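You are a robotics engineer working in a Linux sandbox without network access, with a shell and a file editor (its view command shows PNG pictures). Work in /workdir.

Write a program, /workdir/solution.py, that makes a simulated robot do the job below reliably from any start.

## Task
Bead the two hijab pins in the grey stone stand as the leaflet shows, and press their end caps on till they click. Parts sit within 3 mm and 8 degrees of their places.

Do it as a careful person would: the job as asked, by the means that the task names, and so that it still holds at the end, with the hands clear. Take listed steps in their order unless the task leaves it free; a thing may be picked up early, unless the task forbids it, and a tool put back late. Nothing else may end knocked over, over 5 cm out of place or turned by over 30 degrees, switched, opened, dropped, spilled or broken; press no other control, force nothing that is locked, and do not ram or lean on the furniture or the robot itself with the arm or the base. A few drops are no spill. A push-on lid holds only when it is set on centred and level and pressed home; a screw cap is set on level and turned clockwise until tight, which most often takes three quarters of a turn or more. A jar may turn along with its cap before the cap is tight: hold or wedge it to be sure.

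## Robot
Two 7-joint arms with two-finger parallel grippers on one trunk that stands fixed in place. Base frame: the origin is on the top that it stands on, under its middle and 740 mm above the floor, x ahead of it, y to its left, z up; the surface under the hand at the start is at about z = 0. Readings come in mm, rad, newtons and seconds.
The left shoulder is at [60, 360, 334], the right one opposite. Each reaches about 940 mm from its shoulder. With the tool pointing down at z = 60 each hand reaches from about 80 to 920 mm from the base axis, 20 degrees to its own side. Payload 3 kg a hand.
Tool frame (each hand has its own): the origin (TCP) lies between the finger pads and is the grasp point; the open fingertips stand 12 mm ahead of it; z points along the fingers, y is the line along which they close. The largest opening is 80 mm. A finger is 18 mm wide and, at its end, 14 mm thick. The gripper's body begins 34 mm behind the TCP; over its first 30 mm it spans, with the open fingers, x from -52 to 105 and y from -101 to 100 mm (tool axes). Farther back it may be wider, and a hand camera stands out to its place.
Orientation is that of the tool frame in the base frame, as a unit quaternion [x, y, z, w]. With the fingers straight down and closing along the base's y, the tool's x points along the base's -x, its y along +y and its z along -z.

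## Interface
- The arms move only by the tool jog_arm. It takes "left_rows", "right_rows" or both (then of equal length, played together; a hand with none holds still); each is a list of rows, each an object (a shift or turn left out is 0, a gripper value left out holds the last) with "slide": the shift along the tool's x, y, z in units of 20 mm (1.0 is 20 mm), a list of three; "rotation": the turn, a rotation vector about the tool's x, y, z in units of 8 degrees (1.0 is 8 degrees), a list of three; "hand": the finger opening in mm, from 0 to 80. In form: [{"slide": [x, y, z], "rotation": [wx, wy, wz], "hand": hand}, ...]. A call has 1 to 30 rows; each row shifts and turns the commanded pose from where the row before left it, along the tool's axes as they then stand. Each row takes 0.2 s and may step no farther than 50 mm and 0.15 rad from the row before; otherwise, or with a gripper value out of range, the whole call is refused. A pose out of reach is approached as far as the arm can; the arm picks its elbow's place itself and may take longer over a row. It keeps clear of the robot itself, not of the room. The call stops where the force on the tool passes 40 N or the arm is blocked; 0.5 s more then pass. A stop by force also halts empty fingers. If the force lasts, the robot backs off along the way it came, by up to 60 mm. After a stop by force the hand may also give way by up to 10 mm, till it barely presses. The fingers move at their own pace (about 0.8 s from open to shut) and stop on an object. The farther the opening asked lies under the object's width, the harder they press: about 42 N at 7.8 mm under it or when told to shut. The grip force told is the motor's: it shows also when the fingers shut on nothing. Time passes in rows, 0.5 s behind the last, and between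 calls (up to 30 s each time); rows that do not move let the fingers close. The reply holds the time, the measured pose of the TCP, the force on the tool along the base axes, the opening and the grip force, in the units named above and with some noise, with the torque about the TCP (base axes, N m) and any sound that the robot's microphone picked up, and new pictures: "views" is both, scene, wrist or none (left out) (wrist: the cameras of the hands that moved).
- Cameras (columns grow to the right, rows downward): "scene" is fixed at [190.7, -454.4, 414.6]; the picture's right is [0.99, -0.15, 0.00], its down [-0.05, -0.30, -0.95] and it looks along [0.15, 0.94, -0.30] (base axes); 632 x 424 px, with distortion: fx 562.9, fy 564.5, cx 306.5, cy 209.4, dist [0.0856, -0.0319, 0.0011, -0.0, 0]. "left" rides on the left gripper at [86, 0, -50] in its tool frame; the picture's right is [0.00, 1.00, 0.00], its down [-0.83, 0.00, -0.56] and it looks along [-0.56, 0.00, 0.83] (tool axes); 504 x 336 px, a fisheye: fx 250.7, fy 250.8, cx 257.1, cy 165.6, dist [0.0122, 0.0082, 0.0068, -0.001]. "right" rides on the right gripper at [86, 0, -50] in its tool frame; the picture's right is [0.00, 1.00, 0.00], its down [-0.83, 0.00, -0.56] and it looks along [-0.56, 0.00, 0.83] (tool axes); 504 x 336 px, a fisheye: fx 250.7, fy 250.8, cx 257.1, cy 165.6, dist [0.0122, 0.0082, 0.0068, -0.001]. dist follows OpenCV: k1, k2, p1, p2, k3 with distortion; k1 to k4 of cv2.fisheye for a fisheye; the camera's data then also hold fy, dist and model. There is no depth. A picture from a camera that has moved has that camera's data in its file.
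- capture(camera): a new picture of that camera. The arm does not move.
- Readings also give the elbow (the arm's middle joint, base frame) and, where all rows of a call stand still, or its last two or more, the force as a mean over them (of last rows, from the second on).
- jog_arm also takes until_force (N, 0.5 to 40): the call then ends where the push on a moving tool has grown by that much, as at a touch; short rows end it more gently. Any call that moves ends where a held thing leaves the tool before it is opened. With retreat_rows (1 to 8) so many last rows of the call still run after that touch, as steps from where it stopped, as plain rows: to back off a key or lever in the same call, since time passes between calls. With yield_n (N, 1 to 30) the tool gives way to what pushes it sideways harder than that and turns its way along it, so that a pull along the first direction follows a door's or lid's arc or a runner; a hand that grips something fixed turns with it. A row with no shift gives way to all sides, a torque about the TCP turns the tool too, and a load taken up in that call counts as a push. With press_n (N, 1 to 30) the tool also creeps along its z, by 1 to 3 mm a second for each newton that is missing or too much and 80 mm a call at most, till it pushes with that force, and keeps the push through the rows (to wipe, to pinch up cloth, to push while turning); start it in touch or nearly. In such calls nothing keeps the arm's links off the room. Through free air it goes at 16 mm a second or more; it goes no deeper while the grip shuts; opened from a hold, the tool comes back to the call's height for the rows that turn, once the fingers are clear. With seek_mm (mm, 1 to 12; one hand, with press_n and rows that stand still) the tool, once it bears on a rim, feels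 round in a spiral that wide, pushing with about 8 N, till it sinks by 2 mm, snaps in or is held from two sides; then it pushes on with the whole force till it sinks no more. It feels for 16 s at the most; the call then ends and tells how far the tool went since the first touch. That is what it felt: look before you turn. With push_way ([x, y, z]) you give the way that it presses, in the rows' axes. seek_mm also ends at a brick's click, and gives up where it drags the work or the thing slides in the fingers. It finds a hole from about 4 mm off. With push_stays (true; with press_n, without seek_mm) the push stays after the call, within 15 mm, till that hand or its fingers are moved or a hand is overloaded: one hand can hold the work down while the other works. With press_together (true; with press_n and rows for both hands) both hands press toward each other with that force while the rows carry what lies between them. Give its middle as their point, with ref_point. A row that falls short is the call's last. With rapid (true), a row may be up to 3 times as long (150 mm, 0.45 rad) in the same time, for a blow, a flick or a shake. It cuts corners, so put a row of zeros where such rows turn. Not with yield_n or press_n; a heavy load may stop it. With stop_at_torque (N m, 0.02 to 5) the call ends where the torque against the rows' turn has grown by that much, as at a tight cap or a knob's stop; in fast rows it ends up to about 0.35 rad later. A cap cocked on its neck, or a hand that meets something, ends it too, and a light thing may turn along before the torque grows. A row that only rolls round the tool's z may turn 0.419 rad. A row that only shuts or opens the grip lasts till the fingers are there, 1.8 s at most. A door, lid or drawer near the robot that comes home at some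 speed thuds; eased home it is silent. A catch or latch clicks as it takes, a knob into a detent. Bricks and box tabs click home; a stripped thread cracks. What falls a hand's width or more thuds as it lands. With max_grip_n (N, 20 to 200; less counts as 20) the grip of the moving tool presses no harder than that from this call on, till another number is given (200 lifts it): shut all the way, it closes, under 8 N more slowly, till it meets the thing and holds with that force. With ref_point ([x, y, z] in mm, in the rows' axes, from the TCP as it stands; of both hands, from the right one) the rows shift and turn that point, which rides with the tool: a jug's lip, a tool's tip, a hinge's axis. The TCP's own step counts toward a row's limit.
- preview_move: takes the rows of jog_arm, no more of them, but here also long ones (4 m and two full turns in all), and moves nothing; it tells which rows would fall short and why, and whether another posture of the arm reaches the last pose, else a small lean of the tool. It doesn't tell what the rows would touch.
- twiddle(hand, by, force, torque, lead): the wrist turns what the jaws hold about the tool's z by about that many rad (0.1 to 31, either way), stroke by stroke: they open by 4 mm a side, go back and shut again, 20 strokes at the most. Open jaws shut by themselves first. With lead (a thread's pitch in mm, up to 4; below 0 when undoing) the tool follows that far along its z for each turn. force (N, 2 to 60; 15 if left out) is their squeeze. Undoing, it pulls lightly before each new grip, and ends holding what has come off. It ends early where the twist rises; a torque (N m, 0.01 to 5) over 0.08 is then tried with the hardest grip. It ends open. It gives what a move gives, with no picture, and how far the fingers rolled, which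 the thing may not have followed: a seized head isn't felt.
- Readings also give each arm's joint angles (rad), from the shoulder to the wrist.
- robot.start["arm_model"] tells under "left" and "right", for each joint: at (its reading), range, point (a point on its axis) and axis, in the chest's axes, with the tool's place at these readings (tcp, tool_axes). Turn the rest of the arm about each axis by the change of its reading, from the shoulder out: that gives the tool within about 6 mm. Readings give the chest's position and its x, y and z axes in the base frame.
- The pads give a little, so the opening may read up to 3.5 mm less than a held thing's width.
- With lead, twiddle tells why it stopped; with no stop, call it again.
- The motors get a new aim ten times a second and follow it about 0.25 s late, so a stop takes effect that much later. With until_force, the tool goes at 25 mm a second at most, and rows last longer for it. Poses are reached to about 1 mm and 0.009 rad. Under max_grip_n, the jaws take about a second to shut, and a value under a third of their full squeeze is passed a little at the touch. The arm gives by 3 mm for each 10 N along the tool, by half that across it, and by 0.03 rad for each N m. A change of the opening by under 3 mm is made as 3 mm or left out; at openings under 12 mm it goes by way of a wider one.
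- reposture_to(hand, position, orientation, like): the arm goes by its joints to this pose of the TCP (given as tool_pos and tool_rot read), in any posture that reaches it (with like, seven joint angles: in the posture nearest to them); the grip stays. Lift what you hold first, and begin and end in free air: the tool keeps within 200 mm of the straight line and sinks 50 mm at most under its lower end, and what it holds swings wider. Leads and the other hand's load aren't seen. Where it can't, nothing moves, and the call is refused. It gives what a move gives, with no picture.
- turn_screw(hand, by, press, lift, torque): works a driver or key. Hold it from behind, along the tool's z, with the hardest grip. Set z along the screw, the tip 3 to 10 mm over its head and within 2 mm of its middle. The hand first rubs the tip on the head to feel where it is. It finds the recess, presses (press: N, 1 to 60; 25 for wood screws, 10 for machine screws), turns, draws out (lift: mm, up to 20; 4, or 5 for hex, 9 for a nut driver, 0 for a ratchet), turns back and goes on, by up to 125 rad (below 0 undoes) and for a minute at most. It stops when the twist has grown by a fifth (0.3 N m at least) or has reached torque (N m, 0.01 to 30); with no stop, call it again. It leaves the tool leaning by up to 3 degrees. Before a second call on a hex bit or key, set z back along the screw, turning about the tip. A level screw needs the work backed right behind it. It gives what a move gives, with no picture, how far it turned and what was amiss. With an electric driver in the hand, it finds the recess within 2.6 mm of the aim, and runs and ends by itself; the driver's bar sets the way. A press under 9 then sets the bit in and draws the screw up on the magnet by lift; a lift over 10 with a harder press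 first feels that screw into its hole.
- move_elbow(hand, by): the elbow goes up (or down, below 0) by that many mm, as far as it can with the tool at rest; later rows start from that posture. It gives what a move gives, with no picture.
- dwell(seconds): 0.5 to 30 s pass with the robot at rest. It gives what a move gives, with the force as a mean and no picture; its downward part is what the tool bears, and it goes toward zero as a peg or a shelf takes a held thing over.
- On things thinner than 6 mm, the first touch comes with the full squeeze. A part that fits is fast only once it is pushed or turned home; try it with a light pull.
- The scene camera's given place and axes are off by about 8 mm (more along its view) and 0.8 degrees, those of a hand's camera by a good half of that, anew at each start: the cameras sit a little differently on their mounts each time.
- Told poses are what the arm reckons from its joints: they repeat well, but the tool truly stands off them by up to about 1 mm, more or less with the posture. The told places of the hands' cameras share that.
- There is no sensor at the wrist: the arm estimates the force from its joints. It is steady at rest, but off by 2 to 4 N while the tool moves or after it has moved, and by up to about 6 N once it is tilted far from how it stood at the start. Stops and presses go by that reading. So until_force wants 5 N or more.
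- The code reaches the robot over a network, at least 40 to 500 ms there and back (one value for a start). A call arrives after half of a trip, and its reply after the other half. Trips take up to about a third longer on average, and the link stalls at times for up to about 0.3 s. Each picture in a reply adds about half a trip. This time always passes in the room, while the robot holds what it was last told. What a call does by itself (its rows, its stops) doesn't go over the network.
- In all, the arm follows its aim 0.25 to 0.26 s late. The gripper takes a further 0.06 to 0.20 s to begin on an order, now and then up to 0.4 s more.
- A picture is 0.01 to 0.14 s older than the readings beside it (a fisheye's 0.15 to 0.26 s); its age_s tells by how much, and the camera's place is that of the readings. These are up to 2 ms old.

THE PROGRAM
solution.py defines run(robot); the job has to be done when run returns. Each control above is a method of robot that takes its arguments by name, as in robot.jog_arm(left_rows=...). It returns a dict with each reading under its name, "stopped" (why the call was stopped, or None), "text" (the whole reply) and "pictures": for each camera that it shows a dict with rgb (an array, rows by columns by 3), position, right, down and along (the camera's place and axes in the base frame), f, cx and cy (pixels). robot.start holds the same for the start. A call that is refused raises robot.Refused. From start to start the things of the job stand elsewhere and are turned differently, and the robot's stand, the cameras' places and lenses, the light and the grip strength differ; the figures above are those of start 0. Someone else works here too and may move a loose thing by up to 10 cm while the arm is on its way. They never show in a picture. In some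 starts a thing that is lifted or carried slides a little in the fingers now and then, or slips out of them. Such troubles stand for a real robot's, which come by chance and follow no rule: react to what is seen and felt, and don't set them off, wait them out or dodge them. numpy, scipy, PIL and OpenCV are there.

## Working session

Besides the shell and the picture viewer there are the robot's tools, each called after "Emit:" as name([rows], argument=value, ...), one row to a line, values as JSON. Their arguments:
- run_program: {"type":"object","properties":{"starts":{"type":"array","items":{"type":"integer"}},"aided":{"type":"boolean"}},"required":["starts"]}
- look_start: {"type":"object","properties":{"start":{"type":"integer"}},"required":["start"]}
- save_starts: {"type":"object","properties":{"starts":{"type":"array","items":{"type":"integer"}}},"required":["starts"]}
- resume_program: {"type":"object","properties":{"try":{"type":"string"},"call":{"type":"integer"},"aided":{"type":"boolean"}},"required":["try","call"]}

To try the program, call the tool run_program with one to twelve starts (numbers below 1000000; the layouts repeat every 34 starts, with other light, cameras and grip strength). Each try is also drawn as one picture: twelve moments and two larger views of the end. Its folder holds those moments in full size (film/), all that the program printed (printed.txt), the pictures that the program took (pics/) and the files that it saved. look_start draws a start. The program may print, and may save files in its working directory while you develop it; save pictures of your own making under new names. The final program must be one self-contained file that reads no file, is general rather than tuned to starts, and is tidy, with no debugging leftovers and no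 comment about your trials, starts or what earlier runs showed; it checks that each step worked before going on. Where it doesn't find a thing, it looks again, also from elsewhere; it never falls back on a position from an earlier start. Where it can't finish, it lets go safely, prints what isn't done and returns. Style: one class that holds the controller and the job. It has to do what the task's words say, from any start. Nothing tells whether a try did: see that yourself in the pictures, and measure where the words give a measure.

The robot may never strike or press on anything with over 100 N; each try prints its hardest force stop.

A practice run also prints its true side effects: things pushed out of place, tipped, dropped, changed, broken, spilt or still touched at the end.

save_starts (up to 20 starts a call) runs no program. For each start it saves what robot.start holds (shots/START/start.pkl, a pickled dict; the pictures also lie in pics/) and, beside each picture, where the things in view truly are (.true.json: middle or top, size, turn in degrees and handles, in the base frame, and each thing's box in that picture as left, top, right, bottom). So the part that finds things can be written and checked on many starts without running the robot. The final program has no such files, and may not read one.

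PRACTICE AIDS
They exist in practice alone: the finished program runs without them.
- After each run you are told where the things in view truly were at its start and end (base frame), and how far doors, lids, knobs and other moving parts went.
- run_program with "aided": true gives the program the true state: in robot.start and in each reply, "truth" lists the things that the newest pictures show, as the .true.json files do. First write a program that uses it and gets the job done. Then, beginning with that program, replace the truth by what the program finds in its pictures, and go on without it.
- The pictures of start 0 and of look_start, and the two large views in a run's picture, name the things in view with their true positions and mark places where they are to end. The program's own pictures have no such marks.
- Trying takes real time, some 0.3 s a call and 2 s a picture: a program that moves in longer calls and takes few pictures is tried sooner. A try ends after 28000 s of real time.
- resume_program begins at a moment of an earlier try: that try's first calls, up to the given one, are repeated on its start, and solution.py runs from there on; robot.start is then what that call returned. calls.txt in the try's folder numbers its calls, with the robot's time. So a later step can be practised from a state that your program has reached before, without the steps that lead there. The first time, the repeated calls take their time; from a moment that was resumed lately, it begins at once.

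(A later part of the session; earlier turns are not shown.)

Emit:
run_program(starts=[194,195,197,199,200,201,202,203,204,205,206,207], aided=true)

```text
start 194: the program ran to its end; ended at 682 s after 543 calls; force stops 0; side effects: none; picture: runs/036_start194/film.png
truly, at the start (base frame, mm): pin stand middle [311.0, 283.0, 26.0], turned 8.0 degrees; hijab pin middle [314.0, 201.0, 55.0], turned -92.0 degrees; bead middle [353.0, 119.0, 5.0], turned 75.0 degrees; bead middle [571.0, 320.0, 5.0], turned -170.0 degrees; bead middle [424.0, 475.0, 5.0], turned -128.0 degrees; bead middle [365.0, 486.0, 5.0], turned -63.0 degrees; hijab pin middle [362.0, 200.0, 50.0], turned -92.0 degrees; bead middle [327.0, 449.0, 5.0], turned 155.0 degrees; bead middle [478.0, 117.0, 5.0], turned 63.0 degrees; bead middle [241.0, 141.0, 5.0], turned 66.0 degrees; end cap middle [248.0, 492.0, 7.0], turned -107.0 degrees; end cap middle [259.0, 403.0, 7.0], turned -124.0 degrees; rolled hijab middle [437.0, 0.0, 46.0], turned -115.0 degrees; rolled hijab middle [437.0, -80.0, 46.0], turned 44.0 degrees; long divider middle [544.0, -145.0, 35.0], turned -90.0 degrees; long divider middle [509.0, -145.0, 35.0], turned -90.0 degrees
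truly, at the end (base frame, mm): pin stand middle [311.0, 283.0, 26.0], turned 8.0 degrees; hijab pin middle [284.0, 279.0, 57.0], turned 162.0 degrees; bead middle [283.0, 279.0, 66.0], turned 117.0 degrees; bead middle [284.0, 279.0, 76.0], turned -100.0 degrees; bead middle [283.0, 280.0, 86.0], turned -146.0 degrees; bead middle [284.0, 280.0, 96.0], turned -62.0 degrees; hijab pin middle [339.0, 287.0, 52.0], turned -161.0 degrees; bead middle [340.0, 287.0, 66.0], turned 137.0 degrees; bead middle [340.0, 287.0, 76.0], turned 47.0 degrees; bead middle [339.0, 287.0, 86.0], turned -80.0 degrees; end cap middle [284.0, 279.0, 109.0], turned -127.0 degrees; end cap middle [339.0, 287.0, 99.0], turned 177.0 degrees; rolled hijab middle [357.0, -80.0, 46.0], turned -23.0 degrees; rolled hijab middle [277.0, -80.0, 46.0], turned -90.0 degrees; rolled hijab middle [437.0, -80.0, 46.0], turned 44.0 degrees; bamboo organiser middle [336.0, -270.0, 32.0], turned -90.0 degrees
Both pins are beaded and capped.
cpu 78

start 195: the program ran to its end; ended at 609 s after 459 calls; force stops 0; side effects: none; picture: runs/036_start195/film.png
truly, at the start (base frame, mm): pin stand middle [262.0, 250.0, 26.0], turned 98.0 degrees; hijab pin middle [240.0, 133.0, 55.0], turned -81.0 degrees; bead middle [512.0, 428.0, 5.0], turned 64.0 degrees; bead middle [518.0, 75.0, 5.0], turned 16.0 degrees; bead middle [536.0, 379.0, 5.0], turned -85.0 degrees; bead middle [479.0, 184.0, 10.0], turned 134.0 degrees; hijab pin middle [288.0, 141.0, 50.0], turned -81.0 degrees; bead middle [369.0, 152.0, 5.0], turned -172.0 degrees; bead middle [480.0, 146.0, 10.0], turned -85.0 degrees; bead middle [418.0, 82.0, 5.0], turned 138.0 degrees; end cap middle [182.0, 264.0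, 7.0], turned 110.0 degrees; end cap middle [392.0, 209.0, 7.0], turned 66.0 degrees; rolled hijab middle [437.0, -50.0, 46.0], turned -115.0 degrees; leaflet middle [691.0, 270.0, 133.0], turned -90.0 degrees; rolled hijab middle [437.0, -130.0, 46.0], turned 44.0 degrees; rolled hijab middle [357.0, -50.0, 46.0], turned 178.0 degrees
truly, at the end (base frame, mm): pin stand middle [262.0, 250.0, 26.0], turned 98.0 degrees; bead middle [265.0, 223.0, 66.0], turned 38.0 degrees; bead middle [265.0, 223.0, 76.0], turned -61.0 degrees; bead middle [265.0, 222.0, 86.0], turned -106.0 degrees; bead middle [265.0, 222.0, 96.0], turned -176.0 degrees; hijab pin middle [257.0, 278.0, 52.0], turned -97.0 degrees; bead middle [258.0, 278.0, 66.0], turned -162.0 degrees; bead middle [257.0, 278.0, 76.0], turned -106.0 degrees; bead middle [257.0, 277.0, 86.0], turned 128.0 degrees; end cap middle [266.0, 222.0, 109.0], turned 153.0 degrees; end cap middle [257.0, 278.0, 99.0], turned 56.0 degrees; rolled hijab middle [357.0, -130.0, 46.0], turned -23.0 degrees; rolled hijab middle [277.0, -130.0, 46.0], turned -90.0 degrees; rolled hijab middle [437.0, -130.0, 46.0], turned 44.0 degrees; rolled hijab middle [357.0, -50.0, 46.0], turned 178.0 degrees; rolled hijab middle [277.0, -50.0, 46.0], turned 111.0 degrees
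Both pins are beaded and capped.
cpu 51

start 197: the program ran to its end; ended at 610 s after 472 calls; force stops 0; side effects: none; picture: runs/036_start197/film.png
truly, at the start (base frame, mm): pin stand middle [263.0, 320.0, 26.0], turned -152.0 degrees; hijab pin middle [242.0, 183.0, 55.0], turned -72.0 degrees; bead middle [489.0, 394.0, 10.0], turned 172.0 degrees; bead middle [510.0, 256.0, 5.0], turned 172.0 degrees; bead middle [509.0, 333.0, 5.0], turned 35.0 degrees; bead middle [463.0, 144.0, 5.0], turned -124.0 degrees; hijab pin middle [287.0, 198.0, 50.0], turned -72.0 degrees; bead middle [510.0, 120.0, 5.0], turned -38.0 degrees; bead middle [333.0, 395.0, 5.0], turned -103.0 degrees; bead middle [285.0, 92.0, 5.0], turned -60.0 degrees; end cap middle [294.0, 444.0, 7.0], turned -135.0 degrees; end cap middle [440.0, 511.0, 7.0], turned -62.0 degrees; rolled hijab middle [387.0, 0.0, 46.0], turned -115.0 degrees; rolled hijab middle [387.0, -80.0, 46.0], turned 44.0 degrees; rolled hijab middle [307.0, 0.0, 46.0], turned 178.0 degrees; rolled hijab middle [307.0, -80.0, 46.0], turned -23.0 degrees
truly, at the end (base frame, mm): pin stand middle [263.0, 320.0, 26.0], turned -152.0 degrees; hijab pin middle [289.0, 333.0, 57.0], turned -40.0 degrees; bead middle [288.0, 334.0, 66.0], turned -62.0 degrees; bead middle [289.0, 333.0, 76.0], turned 16.0 degrees; bead middle [288.0, 333.0, 86.0], turned -173.0 degrees; bead middle [288.0, 334.0, 96.0], turned -156.0 degrees; hijab pin middle [239.0, 307.0, 52.0], turned -68.0 degrees; bead middle [239.0, 306.0, 66.0], turned 119.0 degrees; bead middle [239.0, 306.0, 76.0], turned 177.0 degrees; bead middle [239.0, 307.0, 86.0], turned 81.0 degrees; end cap middle [289.0, 333.0,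 109.0], turned -165.0 degrees; end cap middle [239.0, 307.0, 99.0], turned -32.0 degrees; rolled hijab middle [307.0, -80.0, 46.0], turned -23.0 degrees; rolled hijab middle [387.0, -80.0, 46.0], turned 44.0 degrees; rolled hijab middle [227.0, -80.0, 46.0], turned -90.0 degrees; long divider middle [459.0, -145.0, 35.0], turned -90.0 degrees
Setback: the fingers did not close rightly on the blue bead.
Setback: the fingers met something over the black bead.
Both pins are beaded and capped.
cpu 54

start 199: the program ran to its end; ended at 518 s after 442 calls; force stops 0; side effects: none; picture: runs/036_start199/film.png
truly, at the start (base frame, mm): pin stand middle [345.0, 380.0, 26.0], turned 118.0 degrees; hijab pin middle [242.0, 200.0, 55.0], turned -93.0 degrees; bead middle [562.0, 247.0, 5.0], turned 27.0 degrees; bead middle [372.0, 117.0, 5.0], turned 107.0 degrees; bead middle [472.0, 426.0, 5.0], turned 8.0 degrees; bead middle [504.0, 126.0, 10.0], turned 80.0 degrees; hijab pin middle [290.0, 198.0, 50.0], turned -93.0 degrees; bead middle [439.0, 299.0, 10.0], turned -91.0 degrees; bead middle [459.0, 61.0, 5.0], turned -12.0 degrees; bead middle [522.0, 412.0, 5.0], turned 85.0 degrees; end cap middle [210.0, 323.0, 7.0], turned -45.0 degrees; end cap middle [507.0, 467.0, 7.0], turned -79.0 degrees; rolled hijab middle [437.0, -50.0, 46.0], turned -115.0 degrees; rolled hijab middle [357.0, -50.0, 46.0], turned 178.0 degrees; rolled hijab middle [437.0, -130.0, 46.0], turned 44.0 degrees; wooden block middle [266.0, 199.0, 25.0], turned -3.0 degrees
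truly, at the end (base frame, mm): pin stand middle [345.0, 380.0, 26.0], turned 118.0 degrees; hijab pin middle [358.0, 355.0, 57.0], turned -85.0 degrees; bead middle [359.0, 355.0, 66.0], turned 162.0 degrees; bead middle [358.0, 355.0, 76.0], turned 126.0 degrees; bead middle [358.0, 356.0, 86.0], turned -16.0 degrees; bead middle [358.0, 355.0, 96.0], turned 110.0 degrees; hijab pin middle [331.0, 405.0, 52.0], turned 16.0 degrees; bead middle [332.0, 405.0, 66.0], turned -80.0 degrees; bead middle [331.0, 405.0, 76.0], turned 20.0 degrees; bead middle [331.0, 404.0, 86.0], turned 124.0 degrees; end cap middle [358.0, 355.0, 109.0], turned -104.0 degrees; end cap middle [331.0, 405.0, 99.0], turned 2.0 degrees; rolled hijab middle [357.0, -130.0, 46.0], turned -23.0 degrees; rolled hijab middle [277.0, -130.0, 46.0], turned -90.0 degrees; rolled hijab middle [437.0, -130.0, 46.0], turned 44.0 degrees; rolled hijab middle [357.0, -50.0, 46.0], turned 178.0 degrees
Both pins are beaded and capped.
cpu 47

start 200: the program ran to its end; ended at 603 s after 387 calls; force stops 0; side effects: silver pin is still touched; picture: runs/036_start200/film.png
truly, at the start (base frame, mm): pin stand middle [241.0, 264.0, 26.0], turned 26.0 degrees; hijab pin middle [259.0, 131.0, 55.0], turned -88.0 degrees; bead middle [454.0, 250.0, 10.0], turned -111.0 degrees; bead middle [349.0, 70.0, 5.0], turned -57.0 degrees; bead middle [359.0, 374.0, 10.0], turned 26.0 degrees; bead middle [387.0, 140.0, 5.0], turned -92.0 degrees; hijab pin middle [307.0, 132.0, 50.0], turned -88.0 degrees; bead middle [286.0, 49.0, 5.0], turned 88.0 degrees; bead middle [95.0, 225.0, 5.0], turned -150.0 degrees; bead middle [475.0, 122.0, 5.0], turned -37.0 degrees; end cap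 middle [293.0, 461.0, 7.0], turned -75.0 degrees; end cap middle [317.0, 410.0, 7.0], turned -55.0 degrees; leaflet middle [616.0, 213.0, 133.0], turned -91.0 degrees; rolled hijab middle [387.0, -50.0, 46.0], turned -115.0 degrees; bead board middle [408.0, 340.0, 3.0], turned -92.0 degrees; rolled hijab middle [387.0, -130.0, 46.0], turned 44.0 degrees
truly, at the end (base frame, mm): pin stand middle [240.0, 258.0, 26.0], turned 24.0 degrees; hijab pin middle [417.0, 152.0, 6.0], turned 4.0 degrees; bead middle [454.0, 250.0, 10.0], turned -111.0 degrees; bead middle [349.0, 70.0, 5.0], turned -57.0 degrees; bead middle [359.0, 374.0, 10.0], turned 26.0 degrees; bead middle [387.0, 140.0, 5.0], turned -92.0 degrees; bead middle [286.0, 49.0, 5.0], turned 88.0 degrees; bead middle [95.0, 225.0, 5.0], turned -150.0 degrees; bead middle [510.0, 121.0, 5.0], turned -118.0 degrees; end cap middle [293.0, 461.0, 7.0], turned -75.0 degrees; end cap middle [317.0, 410.0, 7.0], turned -55.0 degrees; rolled hijab middle [307.0, -130.0, 46.0], turned -23.0 degrees; rolled hijab middle [387.0, -130.0, 46.0], turned 44.0 degrees; rolled hijab middle [227.0, -130.0, 46.0], turned -90.0 degrees; rolled hijab middle [307.0, -50.0, 46.0], turned 178.0 degrees; rolled hijab middle [387.0, -50.0, 46.0], turned -115.0 degrees
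Setback: the silver pin did not go on.
Setback: the silver pin has to be taken another way.
Setback: the silver pin is not on the stand.
Setback: the silver pin has to be taken another way.
Setback: there is no room to lay the silver pin down.
Setback: there is no room to lay the silver pin down.
Setback: there is no room to lay the silver pin down.
Setback: there is no room to lay the silver pin down.
Setback: there is no room to lay the silver pin down.
Setback: there is no room to lay the silver pin down.
Setback: there is no room to lay the silver pin down.
Setback: there is no room to lay the silver pin down.
Setback: there is no room to lay the silver pin down.
Setback: there is no room to lay the silver pin down.
Setback: there is no room to lay the silver pin down.
Setback: there is no room to lay the silver pin down.
Setback: there is no room to lay the silver pin down.
Not done: silver pin, green bead on the gold pin, blue bead on the silver pin, white bead on the gold pin, pink bead on the silver pin, red bead on the gold pin, black bead on the silver pin, white bead on the gold pin, gold cap, silver cap.
cpu 127

start 201: the program ran to its end; ended at 568 s after 459 calls; force stops 0; side effects: none; picture: runs/036_start201/film.png
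truly, at the start (base frame, mm): pin stand middle [244.0, 331.0, 26.0], turned 17.0 degrees; hijab pin middle [268.0, 194.0, 55.0], turned -77.0 degrees; bead middle [232.0, 262.0, 5.0], turned 1.0 degrees; bead middle [416.0, 95.0, 5.0], turned 71.0 degrees; bead middle [336.0, 295.0, 5.0], turned 169.0 degrees; bead middle [270.0, 82.0, 5.0], turned 52.0 degrees; hijab pin middle [315.0, 204.0, 50.0], turned -77.0 degrees; bead middle [260.0, 119.0, 5.0], turned 168.0 degrees; bead middle [272.0, 436.0, 5.0], turned -101.0 degrees; bead middle [405.0, 356.0, 8.0], turned 27.0 degrees; end cap middle [337.0, 345.0, 7.0], turned 161.0 degrees; end cap middle [410.0, 409.0, 7.0], turned 65.0 degrees; leaflet middle [624.0, 226.0, 133.0], turned -85.0 degrees; rolled hijab middle [387.0, -50.0, 46.0], turned -115.0 degrees; bead board middle [437.0, 240.0, 3.0], turned -90.0 degrees; wooden block middle [292.0, 199.0, 25.0], turned 13.0 degrees
truly, at the end (base frame, mm): pin stand middle [244.0, 331.0, 26.0], turned 17.0 degrees; hijab pin middle [217.0, 323.0, 57.0], turned 128.0 degrees; bead middle [218.0, 323.0, 66.0], turned 114.0 degrees; bead middle [218.0, 323.0, 76.0], turned 83.0 degrees; bead middle [218.0, 323.0, 86.0], turned -172.0 degrees; bead middle [217.0, 322.0, 96.0], turned 0.0 degrees; hijab pin middle [271.0, 340.0, 52.0], turned -144.0 degrees; bead middle [272.0, 339.0, 66.0], turned -134.0 degrees; bead middle [271.0, 340.0, 76.0], turned 22.0 degrees; bead middle [271.0, 340.0, 86.0], turned -127.0 degrees; end cap middle [217.0, 323.0, 109.0], turned 133.0 degrees; end cap middle [271.0, 340.0, 99.0], turned 97.0 degrees; rolled hijab middle [307.0, -130.0, 46.0], turned -23.0 degrees; rolled hijab middle [387.0, -130.0, 46.0], turned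 44.0 degrees; rolled hijab middle [227.0, -130.0, 46.0], turned -90.0 degrees; rolled hijab middle [307.0, -50.0, 46.0], turned 178.0 degrees
Both pins are beaded and capped.
cpu 55

start 202: the program ran to its end; ended at 495 s after 426 calls; force stops 0; side effects: none; picture: runs/036_start202/film.png
truly, at the start (base frame, mm): pin stand middle [286.0, 94.0, 26.0], turned -171.0 degrees; hijab pin middle [248.0, 213.0, 55.0], turned -77.0 degrees; bead middle [426.0, 485.0, 5.0], turned -150.0 degrees; bead middle [343.0, 323.0, 5.0], turned -41.0 degrees; bead middle [473.0, 337.0, 10.0], turned -176.0 degrees; bead middle [508.0, 186.0, 10.0], turned 32.0 degrees; hijab pin middle [295.0, 224.0, 50.0], turned -77.0 degrees; bead middle [374.0, 429.0, 5.0], turned 13.0 degrees; bead middle [464.0, 466.0, 5.0], turned 46.0 degrees; bead middle [548.0, 210.0, 10.0], turned 53.0 degrees; end cap middle [327.0, 452.0, 7.0], turned 50.0 degrees; end cap middle [289.0, 379.0, 7.0], turned -34.0 degrees; leaflet middle [690.0, 274.0, 133.0], turned -90.0 degrees; rolled hijab middle [437.0, 0.0, 46.0], turned -115.0 degrees; rolled hijab middle [437.0, -80.0, 46.0], turned 44.0 degrees; long divider middle [544.0, -145.0, 35.0], turned -90.0 degrees
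truly, at the end (base frame, mm): pin stand middle [286.0, 94.0, 26.0], turned -171.0 degrees; hijab pin middle [313.0, 98.0, 57.0], turned 137.0 degrees; bead middle [313.0, 98.0, 66.0], turned -166.0 degrees; bead middle [314.0, 98.0, 96.0], turned -71.0 degrees; bead middle [313.0, 99.0, 86.0], turned 167.0 degrees; bead middle [313.0, 98.0, 76.0], turned 0.0 degrees; hijab pin middle [258.0, 90.0, 52.0], turned 1.0 degrees; bead middle [258.0, 89.0, 66.0], turned -117.0 degrees; bead middle [258.0, 90.0, 76.0], turned -66.0 degrees; bead middle [258.0, 90.0, 86.0], turned 22.0 degrees; end cap middle [313.0, 98.0, 109.0], turned 0.0 degrees; end cap middle [258.0, 90.0, 99.0], turned -175.0 degrees; rolled hijab middle [357.0, -80.0, 46.0], turned -23.0 degrees; rolled hijab middle [277.0, -80.0, 46.0], turned -90.0 degrees; rolled hijab middle [437.0, -80.0, 46.0], turned 44.0 degrees; bamboo organiser middle [336.0, -270.0, 32.0], turned -90.0 degrees
Both pins are beaded and capped.
cpu 38

start 203: the program ran to its end; ended at 700 s after 489 calls; force stops 0; side effects: none; picture: runs/036_start203/film.png
truly, at the start (base frame, mm): pin stand middle [208.0, 270.0, 26.0], turned 22.0 degrees; hijab pin middle [233.0, 125.0, 55.0], turned -71.0 degrees; bead middle [323.0, 17.0, 5.0], turned 170.0 degrees; bead middle [320.0, 496.0, 5.0], turned 17.0 degrees; bead middle [508.0, 206.0, 5.0], turned 128.0 degrees; bead middle [432.0, 118.0, 7.0], turned 9.0 degrees; hijab pin middle [278.0, 140.0, 50.0], turned -71.0 degrees; bead middle [331.0, 326.0, 5.0], turned 144.0 degrees; bead middle [348.0, 64.0, 5.0], turned 120.0 degrees; bead middle [360.0, 412.0, 5.0], turned -20.0 degrees; end cap middle [236.0, 408.0, 7.0], turned -25.0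 degrees; end cap middle [236.0, 345.0, 7.0], turned 54.0 degrees; leaflet middle [642.0, 298.0, 133.0], turned -91.0 degrees; rolled hijab middle [387.0, -50.0, 46.0], turned -115.0 degrees; rolled hijab middle [387.0, -130.0, 46.0], turned 44.0 degrees; long divider middle [494.0, -195.0, 35.0], turned -90.0 degrees
truly, at the end (base frame, mm): pin stand middle [208.0, 270.0, 26.0], turned 22.0 degrees; bead middle [182.0, 260.0, 66.0], turned 0.0 degrees; bead middle [182.0, 260.0, 96.0], turned 39.0 degrees; bead middle [183.0, 260.0, 86.0], turned -102.0 degrees; bead middle [183.0, 260.0, 76.0], turned -77.0 degrees; bead middle [234.0, 280.0, 66.0], turned 134.0 degrees; bead middle [235.0, 281.0, 76.0], turned -156.0 degrees; bead middle [234.0, 281.0, 86.0], turned -45.0 degrees; end cap middle [182.0, 260.0, 109.0], turned -75.0 degrees; end cap middle [234.0, 281.0, 99.0], turned -6.0 degrees; rolled hijab middle [307.0, -130.0, 46.0], turned -23.0 degrees; rolled hijab middle [387.0, -130.0, 46.0], turned 44.0 degrees; rolled hijab middle [227.0, -130.0, 46.0], turned -90.0 degrees; rolled hijab middle [307.0, -50.0, 46.0], turned 178.0 degrees; rolled hijab middle [387.0, -50.0, 46.0], turned -115.0 degrees; long divider middle [459.0, -195.0, 35.0], turned -90.0 degrees
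Both pins are beaded and capped.
cpu 58

start 204: the program ran to its end; ended at 566 s after 450 calls; force stops 0; side effects: none; picture: runs/036_start204/film.png
truly, at the start (base frame, mm): pin stand middle [347.0, 565.0, 26.0], turned -4.0 degrees; hijab pin middle [233.0, 190.0, 55.0], turned -65.0 degrees; bead middle [541.0, 291.0, 5.0], turned 4.0 degrees; bead middle [546.0, 408.0, 5.0], turned -148.0 degrees; bead middle [399.0, 415.0, 10.0], turned -40.0 degrees; bead middle [561.0, 345.0, 5.0], turned -157.0 degrees; hijab pin middle [276.0, 210.0, 50.0], turned -65.0 degrees; bead middle [545.0, 480.0, 5.0], turned -164.0 degrees; bead middle [484.0, 326.0, 10.0], turned 94.0 degrees; bead middle [359.0, 336.0, 8.0], turned -108.0 degrees; end cap middle [193.0, 514.0, 7.0], turned 74.0 degrees; end cap middle [307.0, 371.0, 7.0], turned 167.0 degrees; rolled hijab middle [437.0, 50.0, 46.0], turned -115.0 degrees; rolled hijab middle [437.0, -30.0, 46.0], turned 44.0 degrees; rolled hijab middle [357.0, 50.0, 46.0], turned 178.0 degrees; long divider middle [544.0, -95.0, 35.0], turned -90.0 degrees
truly, at the end (base frame, mm): pin stand middle [347.0, 565.0, 26.0], turned -4.0 degrees; hijab pin middle [319.0, 568.0, 57.0], turned 5.0 degrees; bead middle [320.0, 568.0, 66.0], turned 25.0 degrees; bead middle [319.0, 568.0, 96.0], turned 14.0 degrees; bead middle [320.0, 568.0, 86.0], turned -79.0 degrees; bead middle [319.0, 568.0, 76.0], turned -76.0 degrees; hijab pin middle [375.0, 563.0, 52.0], turned -86.0 degrees; bead middle [375.0, 563.0, 66.0], turned -5.0 degrees; bead middle [376.0, 564.0, 76.0], turned 62.0 degrees; bead middle [375.0, 564.0, 86.0], turned -142.0 degrees; end cap middle [319.0, 568.0, 109.0],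 turned 24.0 degrees; end cap middle [375.0, 563.0, 99.0], turned 116.0 degrees; bamboo organiser middle [336.0, -220.0, 32.0], turned -90.0 degrees; rolled hijab middle [357.0, -30.0, 46.0], turned -23.0 degrees; rolled hijab middle [277.0, -30.0, 46.0], turned -90.0 degrees; rolled hijab middle [437.0, -30.0, 46.0], turned 44.0 degrees
Both pins are beaded and capped.
cpu 69

start 205: the program ran to its end; ended at 715 s after 522 calls; force stops 0; side effects: none; picture: runs/036_start205/film.png
truly, at the start (base frame, mm): pin stand middle [269.0, 246.0, 26.0], turned -44.0 degrees; hijab pin middle [260.0, 94.0, 55.0], turned -106.0 degrees; bead middle [476.0, 132.0, 10.0], turned 148.0 degrees; bead middle [410.0, 35.0, 5.0], turned -61.0 degrees; bead middle [517.0, 171.0, 5.0], turned -91.0 degrees; bead middle [351.0, 354.0, 5.0], turned -161.0 degrees; hijab pin middle [307.0, 81.0, 50.0], turned -106.0 degrees; bead middle [387.0, 206.0, 10.0], turned 41.0 degrees; bead middle [475.0, 386.0, 5.0], turned -154.0 degrees; bead middle [467.0, 30.0, 5.0], turned -5.0 degrees; end cap middle [341.0, 436.0, 7.0], turned -93.0 degrees; end cap middle [400.0, 451.0, 7.0], turned 136.0 degrees; rolled hijab middle [387.0, -50.0, 46.0], turned -115.0 degrees; long divider middle [494.0, -195.0, 35.0], turned -90.0 degrees; rolled hijab middle [387.0, -130.0, 46.0], turned 44.0 degrees; long divider middle [459.0, -195.0, 35.0], turned -90.0 degrees
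truly, at the end (base frame, mm): pin stand middle [269.0, 246.0, 26.0], turned -44.0 degrees; hijab pin middle [249.0, 265.0, 57.0], turned 163.0 degrees; bead middle [249.0, 266.0, 66.0], turned 1.0 degrees; bead middle [249.0, 266.0, 76.0], turned -53.0 degrees; bead middle [248.0, 265.0, 86.0], turned 139.0 degrees; bead middle [248.0, 266.0, 96.0], turned 9.0 degrees; hijab pin middle [290.0, 226.0, 52.0], turned -166.0 degrees; bead middle [290.0, 226.0, 66.0], turned 33.0 degrees; bead middle [290.0, 226.0, 76.0], turned -25.0 degrees; bead middle [290.0, 226.0, 86.0], turned -55.0 degrees; end cap middle [249.0, 265.0, 109.0], turned 18.0 degrees; end cap middle [290.0, 226.0, 99.0], turned 167.0 degrees; rolled hijab middle [307.0, -130.0, 46.0], turned -23.0 degrees; rolled hijab middle [387.0, -130.0, 46.0], turned 44.0 degrees; rolled hijab middle [227.0, -130.0, 46.0], turned -90.0 degrees; rolled hijab middle [307.0, -50.0, 46.0], turned 178.0 degrees
Setback: the rolled hijabs are not in sight.
Both pins are beaded and capped.
cpu 81

start 206: the program ran to its end; ended at 547 s after 422 calls; force stops 0; side effects: none; picture: runs/036_start206/film.png
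truly, at the start (base frame, mm): pin stand middle [238.0, 266.0, 26.0], turned -78.0 degrees; hijab pin middle [254.0, 131.0, 55.0], turned -65.0 degrees; bead middle [418.0, 401.0, 5.0], turned -48.0 degrees; bead middle [509.0, 310.0, 10.0], turned -152.0 degrees; bead middle [527.0, 382.0, 10.0], turned 157.0 degrees; bead middle [512.0, 484.0, 5.0], turned -56.0 degrees; hijab pin middle [298.0, 151.0, 50.0], turned -65.0 degrees; bead middle [312.0, 382.0, 5.0], turned 172.0 degrees; bead middle [388.0, 513.0, 5.0], turned -61.0 degrees; bead middle [392.0, 276.0, 5.0], turned -172.0 degrees; end cap middle [343.0, 341.0, 7.0], turned -74.0 degrees; end cap middle [330.0, 468.0, 7.0], turned -103.0 degrees; rolled hijab middle [437.0, 0.0, 46.0], turned -115.0 degrees; rolled hijab middle [437.0, -80.0, 46.0], turned 44.0 degrees; rolled hijab middle [357.0, 0.0, 46.0], turned 178.0 degrees; long divider middle [544.0, -145.0, 35.0], turned -90.0 degrees
truly, at the end (base frame, mm): pin stand middle [238.0, 266.0, 26.0], turned -78.0 degrees; bead middle [232.0, 293.0, 66.0], turned 53.0 degrees; bead middle [232.0, 293.0, 96.0], turned 38.0 degrees; bead middle [231.0, 293.0, 86.0], turned 26.0 degrees; bead middle [231.0, 293.0, 76.0], turned 114.0 degrees; bead middle [244.0, 238.0, 66.0], turned -44.0 degrees; bead middle [244.0, 238.0, 76.0], turned -44.0 degrees; bead middle [243.0, 239.0, 86.0], turned 169.0 degrees; end cap middle [232.0, 293.0, 109.0], turned -23.0 degrees; end cap middle [244.0, 238.0, 99.0], turned -134.0 degrees; rolled hijab middle [357.0, -80.0, 46.0], turned -23.0 degrees; rolled hijab middle [277.0, -80.0, 46.0], turned -90.0 degrees; rolled hijab middle [437.0, -80.0, 46.0], turned 44.0 degrees; bamboo organiser middle [336.0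, -270.0, 32.0], turned -90.0 degrees; rolled hijab middle [357.0, 0.0, 46.0], turned 178.0 degrees; rolled hijab middle [277.0, 0.0, 46.0], turned 111.0 degrees
Both pins are beaded and capped.
cpu 44

start 207: the program ran to its end; ended at 611 s after 446 calls; force stops 0; side effects: silver pin end on the floor; picture: runs/036_start207/film.png
truly, at the start (base frame, mm): pin stand middle [244.0, 347.0, 26.0], turned -27.0 degrees; hijab pin middle [249.0, 190.0, 55.0], turned -98.0 degrees; bead middle [278.0, 74.0, 5.0], turned 124.0 degrees; bead middle [448.0, 67.0, 5.0], turned 119.0 degrees; bead middle [462.0, 371.0, 10.0], turned 134.0 degrees; bead middle [510.0, 132.0, 5.0], turned -60.0 degrees; hijab pin middle [296.0, 184.0, 50.0], turned -98.0 degrees; bead middle [396.0, 204.0, 10.0], turned -85.0 degrees; bead middle [475.0, 267.0, 10.0], turned 112.0 degrees; bead middle [421.0, 434.0, 5.0], turned -173.0 degrees; end cap middle [279.0, 470.0, 7.0], turned 108.0 degrees; end cap middle [336.0, 463.0, 7.0], turned -66.0 degrees; rolled hijab middle [387.0, -50.0, 46.0], turned -115.0 degrees; rolled hijab middle [387.0, -130.0, 46.0], turned 44.0 degrees; long divider middle [494.0, -195.0, 35.0], turned -90.0 degrees; leaflet middle [643.0, 276.0, 133.0], turned -89.0 degrees
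truly, at the end (base frame, mm): pin stand middle [244.0, 347.0, 26.0], turned -27.0 degrees; hijab pin middle [219.0, 359.0, 57.0], turned 32.0 degrees; bead middle [219.0, 359.0, 66.0], turned -19.0 degrees; bead middle [219.0, 359.0, 76.0], turned 23.0 degrees; bead middle [218.0, 360.0, 86.0], turned -160.0 degrees; bead middle [220.0, 359.0, 96.0], turned 169.0 degrees; hijab pin middle [269.0, 334.0, 52.0], turned -145.0 degrees; bead middle [269.0, 333.0, 66.0], turned -85.0 degrees; bead middle [270.0, 334.0, 76.0], turned -27.0 degrees; bead middle [270.0, 334.0, 86.0], turned -133.0 degrees; end cap middle [219.0, 359.0, 109.0], turned -161.0 degrees; rolled hijab middle [307.0, -130.0, 46.0], turned -23.0 degrees; rolled hijab middle [387.0, -130.0, 46.0], turned 44.0 degrees; rolled hijab middle [227.0, -130.0, 46.0], turned -90.0 degrees; rolled hijab middle [307.0, -50.0, 46.0], turned 178.0 degrees; rolled hijab middle [387.0, -50.0, 46.0], turned -115.0 degrees
Setback: the silver cap slipped from the fingers.
Setback: no hand can get at the silver cap.
Setback: no hand can get at the silver cap.
Setback: no hand can get at the silver cap.
Setback: no hand can get at the silver cap.
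Setback: no hand can get at the silver cap.
Setback: no hand can get at the silver cap.
Setback: no hand can get at the silver cap.
Setback: no hand can get at the silver cap.
Setback: no hand can get at the silver cap.
Setback: no hand can get at the silver cap.
Setback: no hand can get at the silver cap.
Setback: no hand can get at the silver cap.
Setback: no hand can get at the silver cap.
Not done: silver cap.
cpu 199
```

```bash
cd /workdir; ls; wc -l src/*; grep -v '^    \.' runs/036_start200/log.txt | head -150
```

```text
__pycache__
dev
out
pics
runs
shots
solution.py
src
start0
tools
  160 src/a_head.py
  351 src/b_see.py
  205 src/c_plan.py
  198 src/d_move.py
  316 src/e_know.py
  540 src/f_job.py
 1770 total
[0 0s] > survey
[0 0s] > hover <l t30 h185 c0.0 p[290 400 240] y0>
[5 6s] > hover <l t30 h195 c0.1 p[440 410 230] y0>
[8 10s] > hover <l t30 h185 c0.1 p[550 370 240] y0>
[11 13s] > hover <l t30 h170 c0.0 p[540 170 240] y0>
[14 17s] > hover <l t30 h155 c0.1 p[390 190 230] y0>
[17 21s] > hover <l t30 h130 c0.1 p[230 170 230] y0>
[20 24s] > hover <r t30 h215 c0.1 p[300  40 230] y0>
[25 31s] > hover <r t30 h245 c0.1 p[470  30 230] y0>
[28 34s] > hover <r t30 h180 c0.2 p[450 220 230] y0>
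[32 39s] > hover <r t30 h245 c0.1 p[260 230 230] y0>
[35]   calibrate -> None [ 4.81 -1.78  6.69][-0.07  0.27 -0.23] [-0.7  -0.09 -8.86][ 0.13  0.16 -0.32]
[35]   calibrate -> None [ 4.37 -1.06  8.67][-0.21  0.08 -0.2 ] [-0.41  1.3  -7.48][-0.06  0.19 -0.2 ]
[35]   calibrate -> None [ 3.61 -1.44  8.84][-0.21 -0.12 -0.22] [-1.08  0.49 -5.91][ 0.    0.03 -0.32]
[35]   survey -> None <gold pin [258.9 129.9  50. ] > <silver pin [306.8 131.   50. ] > <green bead [453.5 248.   10. ] > <blue bead [285.8  48.2   5. ] > <white bead [386.7 139.1   5. ] > <pink bead [ 94.5 224.3   5. ] > <red bead [359.3 372.8  10. ] > <black bead [474.3 120.6   5. ] > <white bead [348.4  68.7   5. ] > <gold cap [293.9 459.8   7.2] > <silver cap [317.3 407.9   7.2] >(<box [240.7 263.2   0. ] 26.1 s0.75> <box [282.8 130.4   0. ] 1.4 s0.90> <box [407.8 337.7   0. ] 87.7 s0.26>)
[35 42s] > seat_pin <gold pin [258.9 129.9  50. ] >
[35 42s] > tune right
[35 42s] > hover <r t30 h210 c0.1 p[241. 263.  52.] y0>
[38 73s] > hover <r t15 h165 c0.2 p[241. 263.  52.] y0>
[41 76s] > hover <r t30 h240 c0.1 p[283. 130.  50.] y0>
[45 82s] > hover <r t15 h285 c0.1 p[283. 130.  50.] y0>
[48]   calibrate -> None [ 3.55 -1.38  8.83][-0.21 -0.12 -0.23] [-1.84  0.78 -5.84][-0.05 -0.07 -0.33]
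[48 85s] > hover <r t25 h330 c0.9 p[259. 130.  88.] y0>
[55]   measure_seat block -> [258.96 130.2   50.  ]  TRUE [259.0, 131.0, 55.0] tilt 0
[55 92s] > grasp <gold pin [259.  130.2  50. ] > <r t25 h330 c0.9 p[259. 130.  88.] y0> [258.96 130.2   88.  ]
[60 99s] > plant_pin <gold pin [259.  130.2  50. ] > stand
[60 99s] > hover <r t25 h190 c0.3 p[216. 251.  90.] y0>
[69]   measure_seat stand -> [215.28 250.47  52.  ]  TRUE [236.0, 232.0, 148.0] tilt 0
[69 110s] > lower_onto <r t25 h190 c0.3 p[216. 251.  90.] y0> [-35.96  -0.03  78.01] [215.28 250.47  52.  ] 2.60 12
[78]   shows <gold pin [215.6 250.9  52. ] > -> True 
[78 124s] > seat_pin <silver pin [306.8 131.   50. ] >
[78 124s] > tune right
[78 124s] > hover <r t25 h230 c0.8 p[307. 131.  78.] y0>
[85]   measure_seat block -> [306.74 130.52  50.  ]  TRUE [307.0, 132.0, 50.0] tilt 0
[85 131s] > grasp <silver pin [306.7 130.5  50. ] > <r t25 h230 c0.8 p[307. 131.  78.] y0> [306.74 130.52  78.  ]
[90 140s] > plant_pin <silver pin [306.7 130.5  50. ] > stand
[90 140s] > hover <r t25 h230 c0.3 p[266. 276.  80.] y-0>
[98]   measure_seat stand -> [265.56 268.72  52.  ]  TRUE [213.0, 249.0, 57.0] tilt 0
[98 148s] > lower_onto <r t25 h230 c0.3 p[266. 276.  80.] y-0> [-31.05   0.28  70.15] [265.56 268.72  52.  ] 2.60 12
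[180 231s] > lay_pin <silver pin [306.7 130.5  50. ] >
[180 231s] > hover <r t-29 h90 c0.7 p[430. 170.  29.] y-0>
!! Setback: the silver pin did not go on.
[188 250s] > seat_pin <silver pin None [-0.01  1.    0.  ]>
[188 250s] > hunt_pin <silver pin None [-0.01  1.    0.  ]>
[188 250s] > hover <r t30 h285 c0.2 p[430. 170.   0.] y0>
[193 258s] > hover <r t15 h225 c0.1 p[430. 170.   0.] y0>
[196 261s] > hover <r t40 h150 c0.2 p[430. 170.   0.] y0>
[199 265s] > hover <r t25 h105 c0.2 p[430. 170.   0.] y0>
[202 268s] > hover <r t30 h285 c0.3 p[449. 168.  10.] y0>
[207 291s] > hover <r t15 h240 c0.1 p[449. 168.  10.] y0>
[210 294s] > hover <r t40 h330 c0.2 p[449. 168.  10.] y0>
[213]   inspect_pin <silver pin [450.  163.9   5.6] [ 0.02  1.   -0.  ]> -> True guess [448.83 167.85   9.62] 0.75 TRUE [450.0, 165.0, 6.0] tilt 90
[213 298s] > lift_pin <silver pin [450.  163.9   5.6] [ 0.02  1.   -0.  ]>
[213 298s] > hover <r t27 h314 c0.3 p[450. 150.   6.] y0>
[214 303s] > grasp <silver pin [450.  163.9   5.6] [ 0.02  1.   -0.  ]> <r t27 h314 c0.3 p[450. 150.   6.] y0> [449.74 149.91   5.6 ]
[221 311s] > lay_pin <silver pin [450.  163.9   5.6] [ 0.02  1.   -0.  ]>
[221 311s] > hover <r t27 h270 c2.5 p[430. 170.   6.] y0>
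!! Setback: the silver pin has to be taken another way.
[227 324s] > seat_pin <silver pin None [ 0.  1. -0.]>
[227 324s] > hunt_pin <silver pin None [ 0.  1. -0.]>
[227 324s] > hover <r t30 h285 c0.1 p[430. 170.   0.] y0>
[230 326s] > hover <r t15 h240 c0.1 p[430. 170.   0.] y0>
[233 329s] > hover <r t40 h150 c0.2 p[430. 170.   0.] y0>
[236 333s] > hover <r t25 h195 c0.1 p[430. 170.   0.] y0>
[239 336s] > hover <r t30 h195 c0.1 p[429. 176.   9.] y0>
[242 353s] > hover <r t15 h240 c0.1 p[429. 176.   9.] y0>
[245 356s] > hover <r t40 h315 c0.2 p[429. 176.   9.] y0>
[248]   inspect_pin <silver pin [429.7 171.7   5.6] [ 0.  1. -0.]> -> True guess [428.96 175.84   8.96] 0.71 TRUE [430.0, 172.0, 6.0] tilt 90
[248 360s] > lift_pin <silver pin [429.7 171.7   5.6] [ 0.  1. -0.]>
[248 360s] > hover <r t-22 h90 c2.3 p[430. 200.   6.] y0>
[251 367s] > grasp <silver pin [429.7 171.7   5.6] [ 0.  1. -0.]> <r t-22 h90 c2.3 p[430. 200.   6.] y0> [429.7  199.69   5.6 ]
[258 376s] > plant_pin <silver pin [429.7 171.7   5.6] [ 0.  1. -0.]> stand
[258 376s] > hover <r t68.0 h170 c0.6 p[266. 276.  80.] y0>
[270]   measure_seat stand -> [264.08 269.55  52.  ]  TRUE [213.0, 249.0, 57.0] tilt 0
[270 395s] > lower_onto <r t68.0 h170 c0.6 p[266. 276.  80.] y0> [-65.54   0.    37.59] [264.08 269.55  52.  ] 2.60 12
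[281]   shows <silver pin [265.9 275.6  52. ] > -> False 
[281 411s] > hover <r t30 h195 c0.1 p[266. 276.  52.] y0>
[284 414s] > hover <r t15 h240 c0.1 p[266. 276.  52.] y0>
[287 417s] > hover <r t40 h150 c0.2 p[266. 276.  52.] y0>
[290]   shows <silver pin [265.9 275.6  52. ] > -> False 
[290]   shows <silver pin [265.9 275.6  52. ] > -> False 
[290]   shows <silver pin [265.9 275.6  52. ] > -> False 
!! Setback: the silver pin is not on the stand.
[290 421s] > seat_pin <silver pin None >
[290 421s] > hunt_pin <silver pin None >
[290 421s] > hover <r t30 h165 c0.1 p[266. 276.  52.] y0>
[293 424s] > hover <r t15 h210 c0.1 p[266. 276.  52.] y0>
[296 427s] > hover <r t40 h120 c0.3 p[266. 276.  52.] y0>
[299]   shows <silver pin [265.9 275.6  52. ] > -> False 
[299]   shows <silver pin [265.9 275.6  52. ] > -> False 
[299]   shows <silver pin [265.9 275.6  52. ] > -> False 
[299 431s] > hover <r t30 h150 c0.2 p[266. 276.   0.] y0>
[302 434s] > hover <r t15 h210 c0.1 p[266. 276.   0.] y0>
[305 437s] > hover <r t40 h105 c0.5 p[266. 276.   0.] y0>
[309 442s] > hover <r t25 h255 c0.4 p[266. 276.   0.] y0>
[314 449s] > hover <r t30 h315 c0.2 p[430. 247.  43.] y0>
[317 465s] > hover <r t15 h270 c0.1 p[430. 247.  43.] y0>
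[320 468s] > hover <r t40 h0 c0.3 p[430. 247.  43.] y0>
[323]   inspect_pin <silver pin None > -> False guess [430.11 246.76  43.37] 0.68 TRUE [244.0, 264.0, 101.0] tilt 5
[323 472s] > hover <r t30 h225 c0.2 p[213. 248.  58.] y0>
[327 479s] > hover <r t15 h165 c0.2 p[213. 248.  58.] y0>
[330 482s] > hover <r t40 h120 c0.3 p[213. 248.  58.] y0>
[333]   inspect_pin <silver pin [211.9 246.8  68.1] [ 0.06  0.01 -1.  ]> -> True guess [213.48 247.97  58.17] 0.57 TRUE [213.0, 249.0, 57.0] tilt 0
[333 486s] > lift_pin <silver pin [211.9 246.8  68.1] [ 0.06  0.01 -1.  ]>
[333 486s] > hover <r t10 h191 c1.8 p[211. 247.  82.] y0>
[336 493s] > grasp <silver pin [211.9 246.8  68.1] [ 0.06  0.01 -1.  ]> <r t10 h191 c1.8 p[211. 247.  82.] y0> [211.05 246.68  82.06]
[342 500s] > lay_pin <silver pin [211.9 246.8  68.1] [ 0.06  0.01 -1.  ]>
[342 500s] > hover <r t-29 h270 c0.8 p[430. 170.  36.] y0>
!! Setback: the silver pin has to be taken another way.
[350 516s] > seat_pin <silver pin None [ 0.  1. -0.]>
[350 516s] > hunt_pin <silver pin None [ 0.  1. -0.]>
[350 516s] > hover <r t30 h330 c0.2 p[430. 170.   0.] y0>
[354 522s] > hover <r t15 h285 c0.1 p[430. 170.   0.] y0>
[357 525s] > hover <r t40 h150 c0.2 p[430. 170.   0.] y0>
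[361 530s] > hover <r t25 h195 c0.1 p[430. 170.   0.] y0>
[364 533s] > hover <r t30 h240 c0.1 p[261. 105.   8.] y0>
[367 552s] > hover <r t15 h285 c0.1 p[261. 105.   8.] y0>
[370 555s] > hover <r t40 h195 c0.2 p[261. 105.   8.] y0>
[373]   inspect_pin <silver pin [260.7 102.5   5.6] [ 0.8   0.61 -0.  ]> -> True guess [261.45 104.52   7.67] 0.69 TRUE [261.0, 104.0, 6.0] tilt 90
[373 558s] > lift_pin <silver pin [260.7 102.5   5.6] [ 0.8   0.61 -0.  ]>
[373 558s] > hover <l t20 h67 c1.6 p[235.  83.   6.] y0>
[376 568s] > grasp <silver pin [260.7 102.5   5.6] [ 0.8   0.61 -0.  ]> <l t20 h67 c1.6 p[235.  83.   6.] y0> [235.28  83.07   5.6 ]
[382 576s] > lay_pin <silver pin [260.7 102.5   5.6] [ 0.8   0.61 -0.  ]>
!! Setback: there is no room to lay the silver pin down.
[383 580s] > seat_pin <silver pin [280.  410.    5.6] [ 1. -0. -0.]>
[383 580s] > plant_pin <silver pin [280.  410.    5.6] [ 1. -0. -0.]> stand
[383 580s] > plant_pin <silver pin [280.  410.    5.6] [ 1. -0. -0.]> block
[383 580s] > lay_pin <silver pin [280.  410.    5.6] [ 1. -0. -0.]>
!! Setback: there is no room to lay the silver pin down.
[384 584s] > seat_pin <silver pin [280.  410.    5.6] [ 1. -0. -0.]>
[384 584s] > plant_pin <silver pin [280.  410.    5.6] [ 1. -0. -0.]> stand
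[384 584s] > plant_pin <silver pin [280.  410.    5.6] [ 1. -0. -0.]> block
[384 584s] > lay_pin <silver pin [280.  410.    5.6] [ 1. -0. -0.]>
!! Setback: there is no room to lay the silver pin down.
[385 587s] > seat_pin <silver pin [280.  410.    5.6] [ 1. -0. -0.]>
[385 587s] > plant_pin <silver pin [280.  410.    5.6] [ 1. -0. -0.]> stand
[385 587s] > plant_pin <silver pin [280.  410.    5.6] [ 1. -0. -0.]> block
[385 587s] > lay_pin <silver pin [280.  410.    5.6] [ 1. -0. -0.]>
!! Setback: there is no room to lay the silver pin down.
[385 587s] > seat_pin <silver pin [280.  410.    5.6] [ 1. -0. -0.]>
[385 587s] > plant_pin <silver pin [280.  410.    5.6] [ 1. -0. -0.]> stand
[385 587s] > plant_pin <silver pin [280.  410.    5.6] [ 1. -0. -0.]> block
[385 587s] > lay_pin <silver pin [280.  410.    5.6] [ 1. -0. -0.]>
!! Setback: there is no room to lay the silver pin down.
[385 587s] > seat_pin <silver pin [280.  410.    5.6] [ 1. -0. -0.]>
[385 587s] > plant_pin <silver pin [280.  410.    5.6] [ 1. -0. -0.]> stand
[385 587s] > plant_pin <silver pin [280.  410.    5.6] [ 1. -0. -0.]> block
[385 587s] > lay_pin <silver pin [280.  410.    5.6] [ 1. -0. -0.]>
!! Setback: there is no room to lay the silver pin down.
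[385 587s] > seat_pin <silver pin [280.  410.    5.6] [ 1. -0. -0.]>
```

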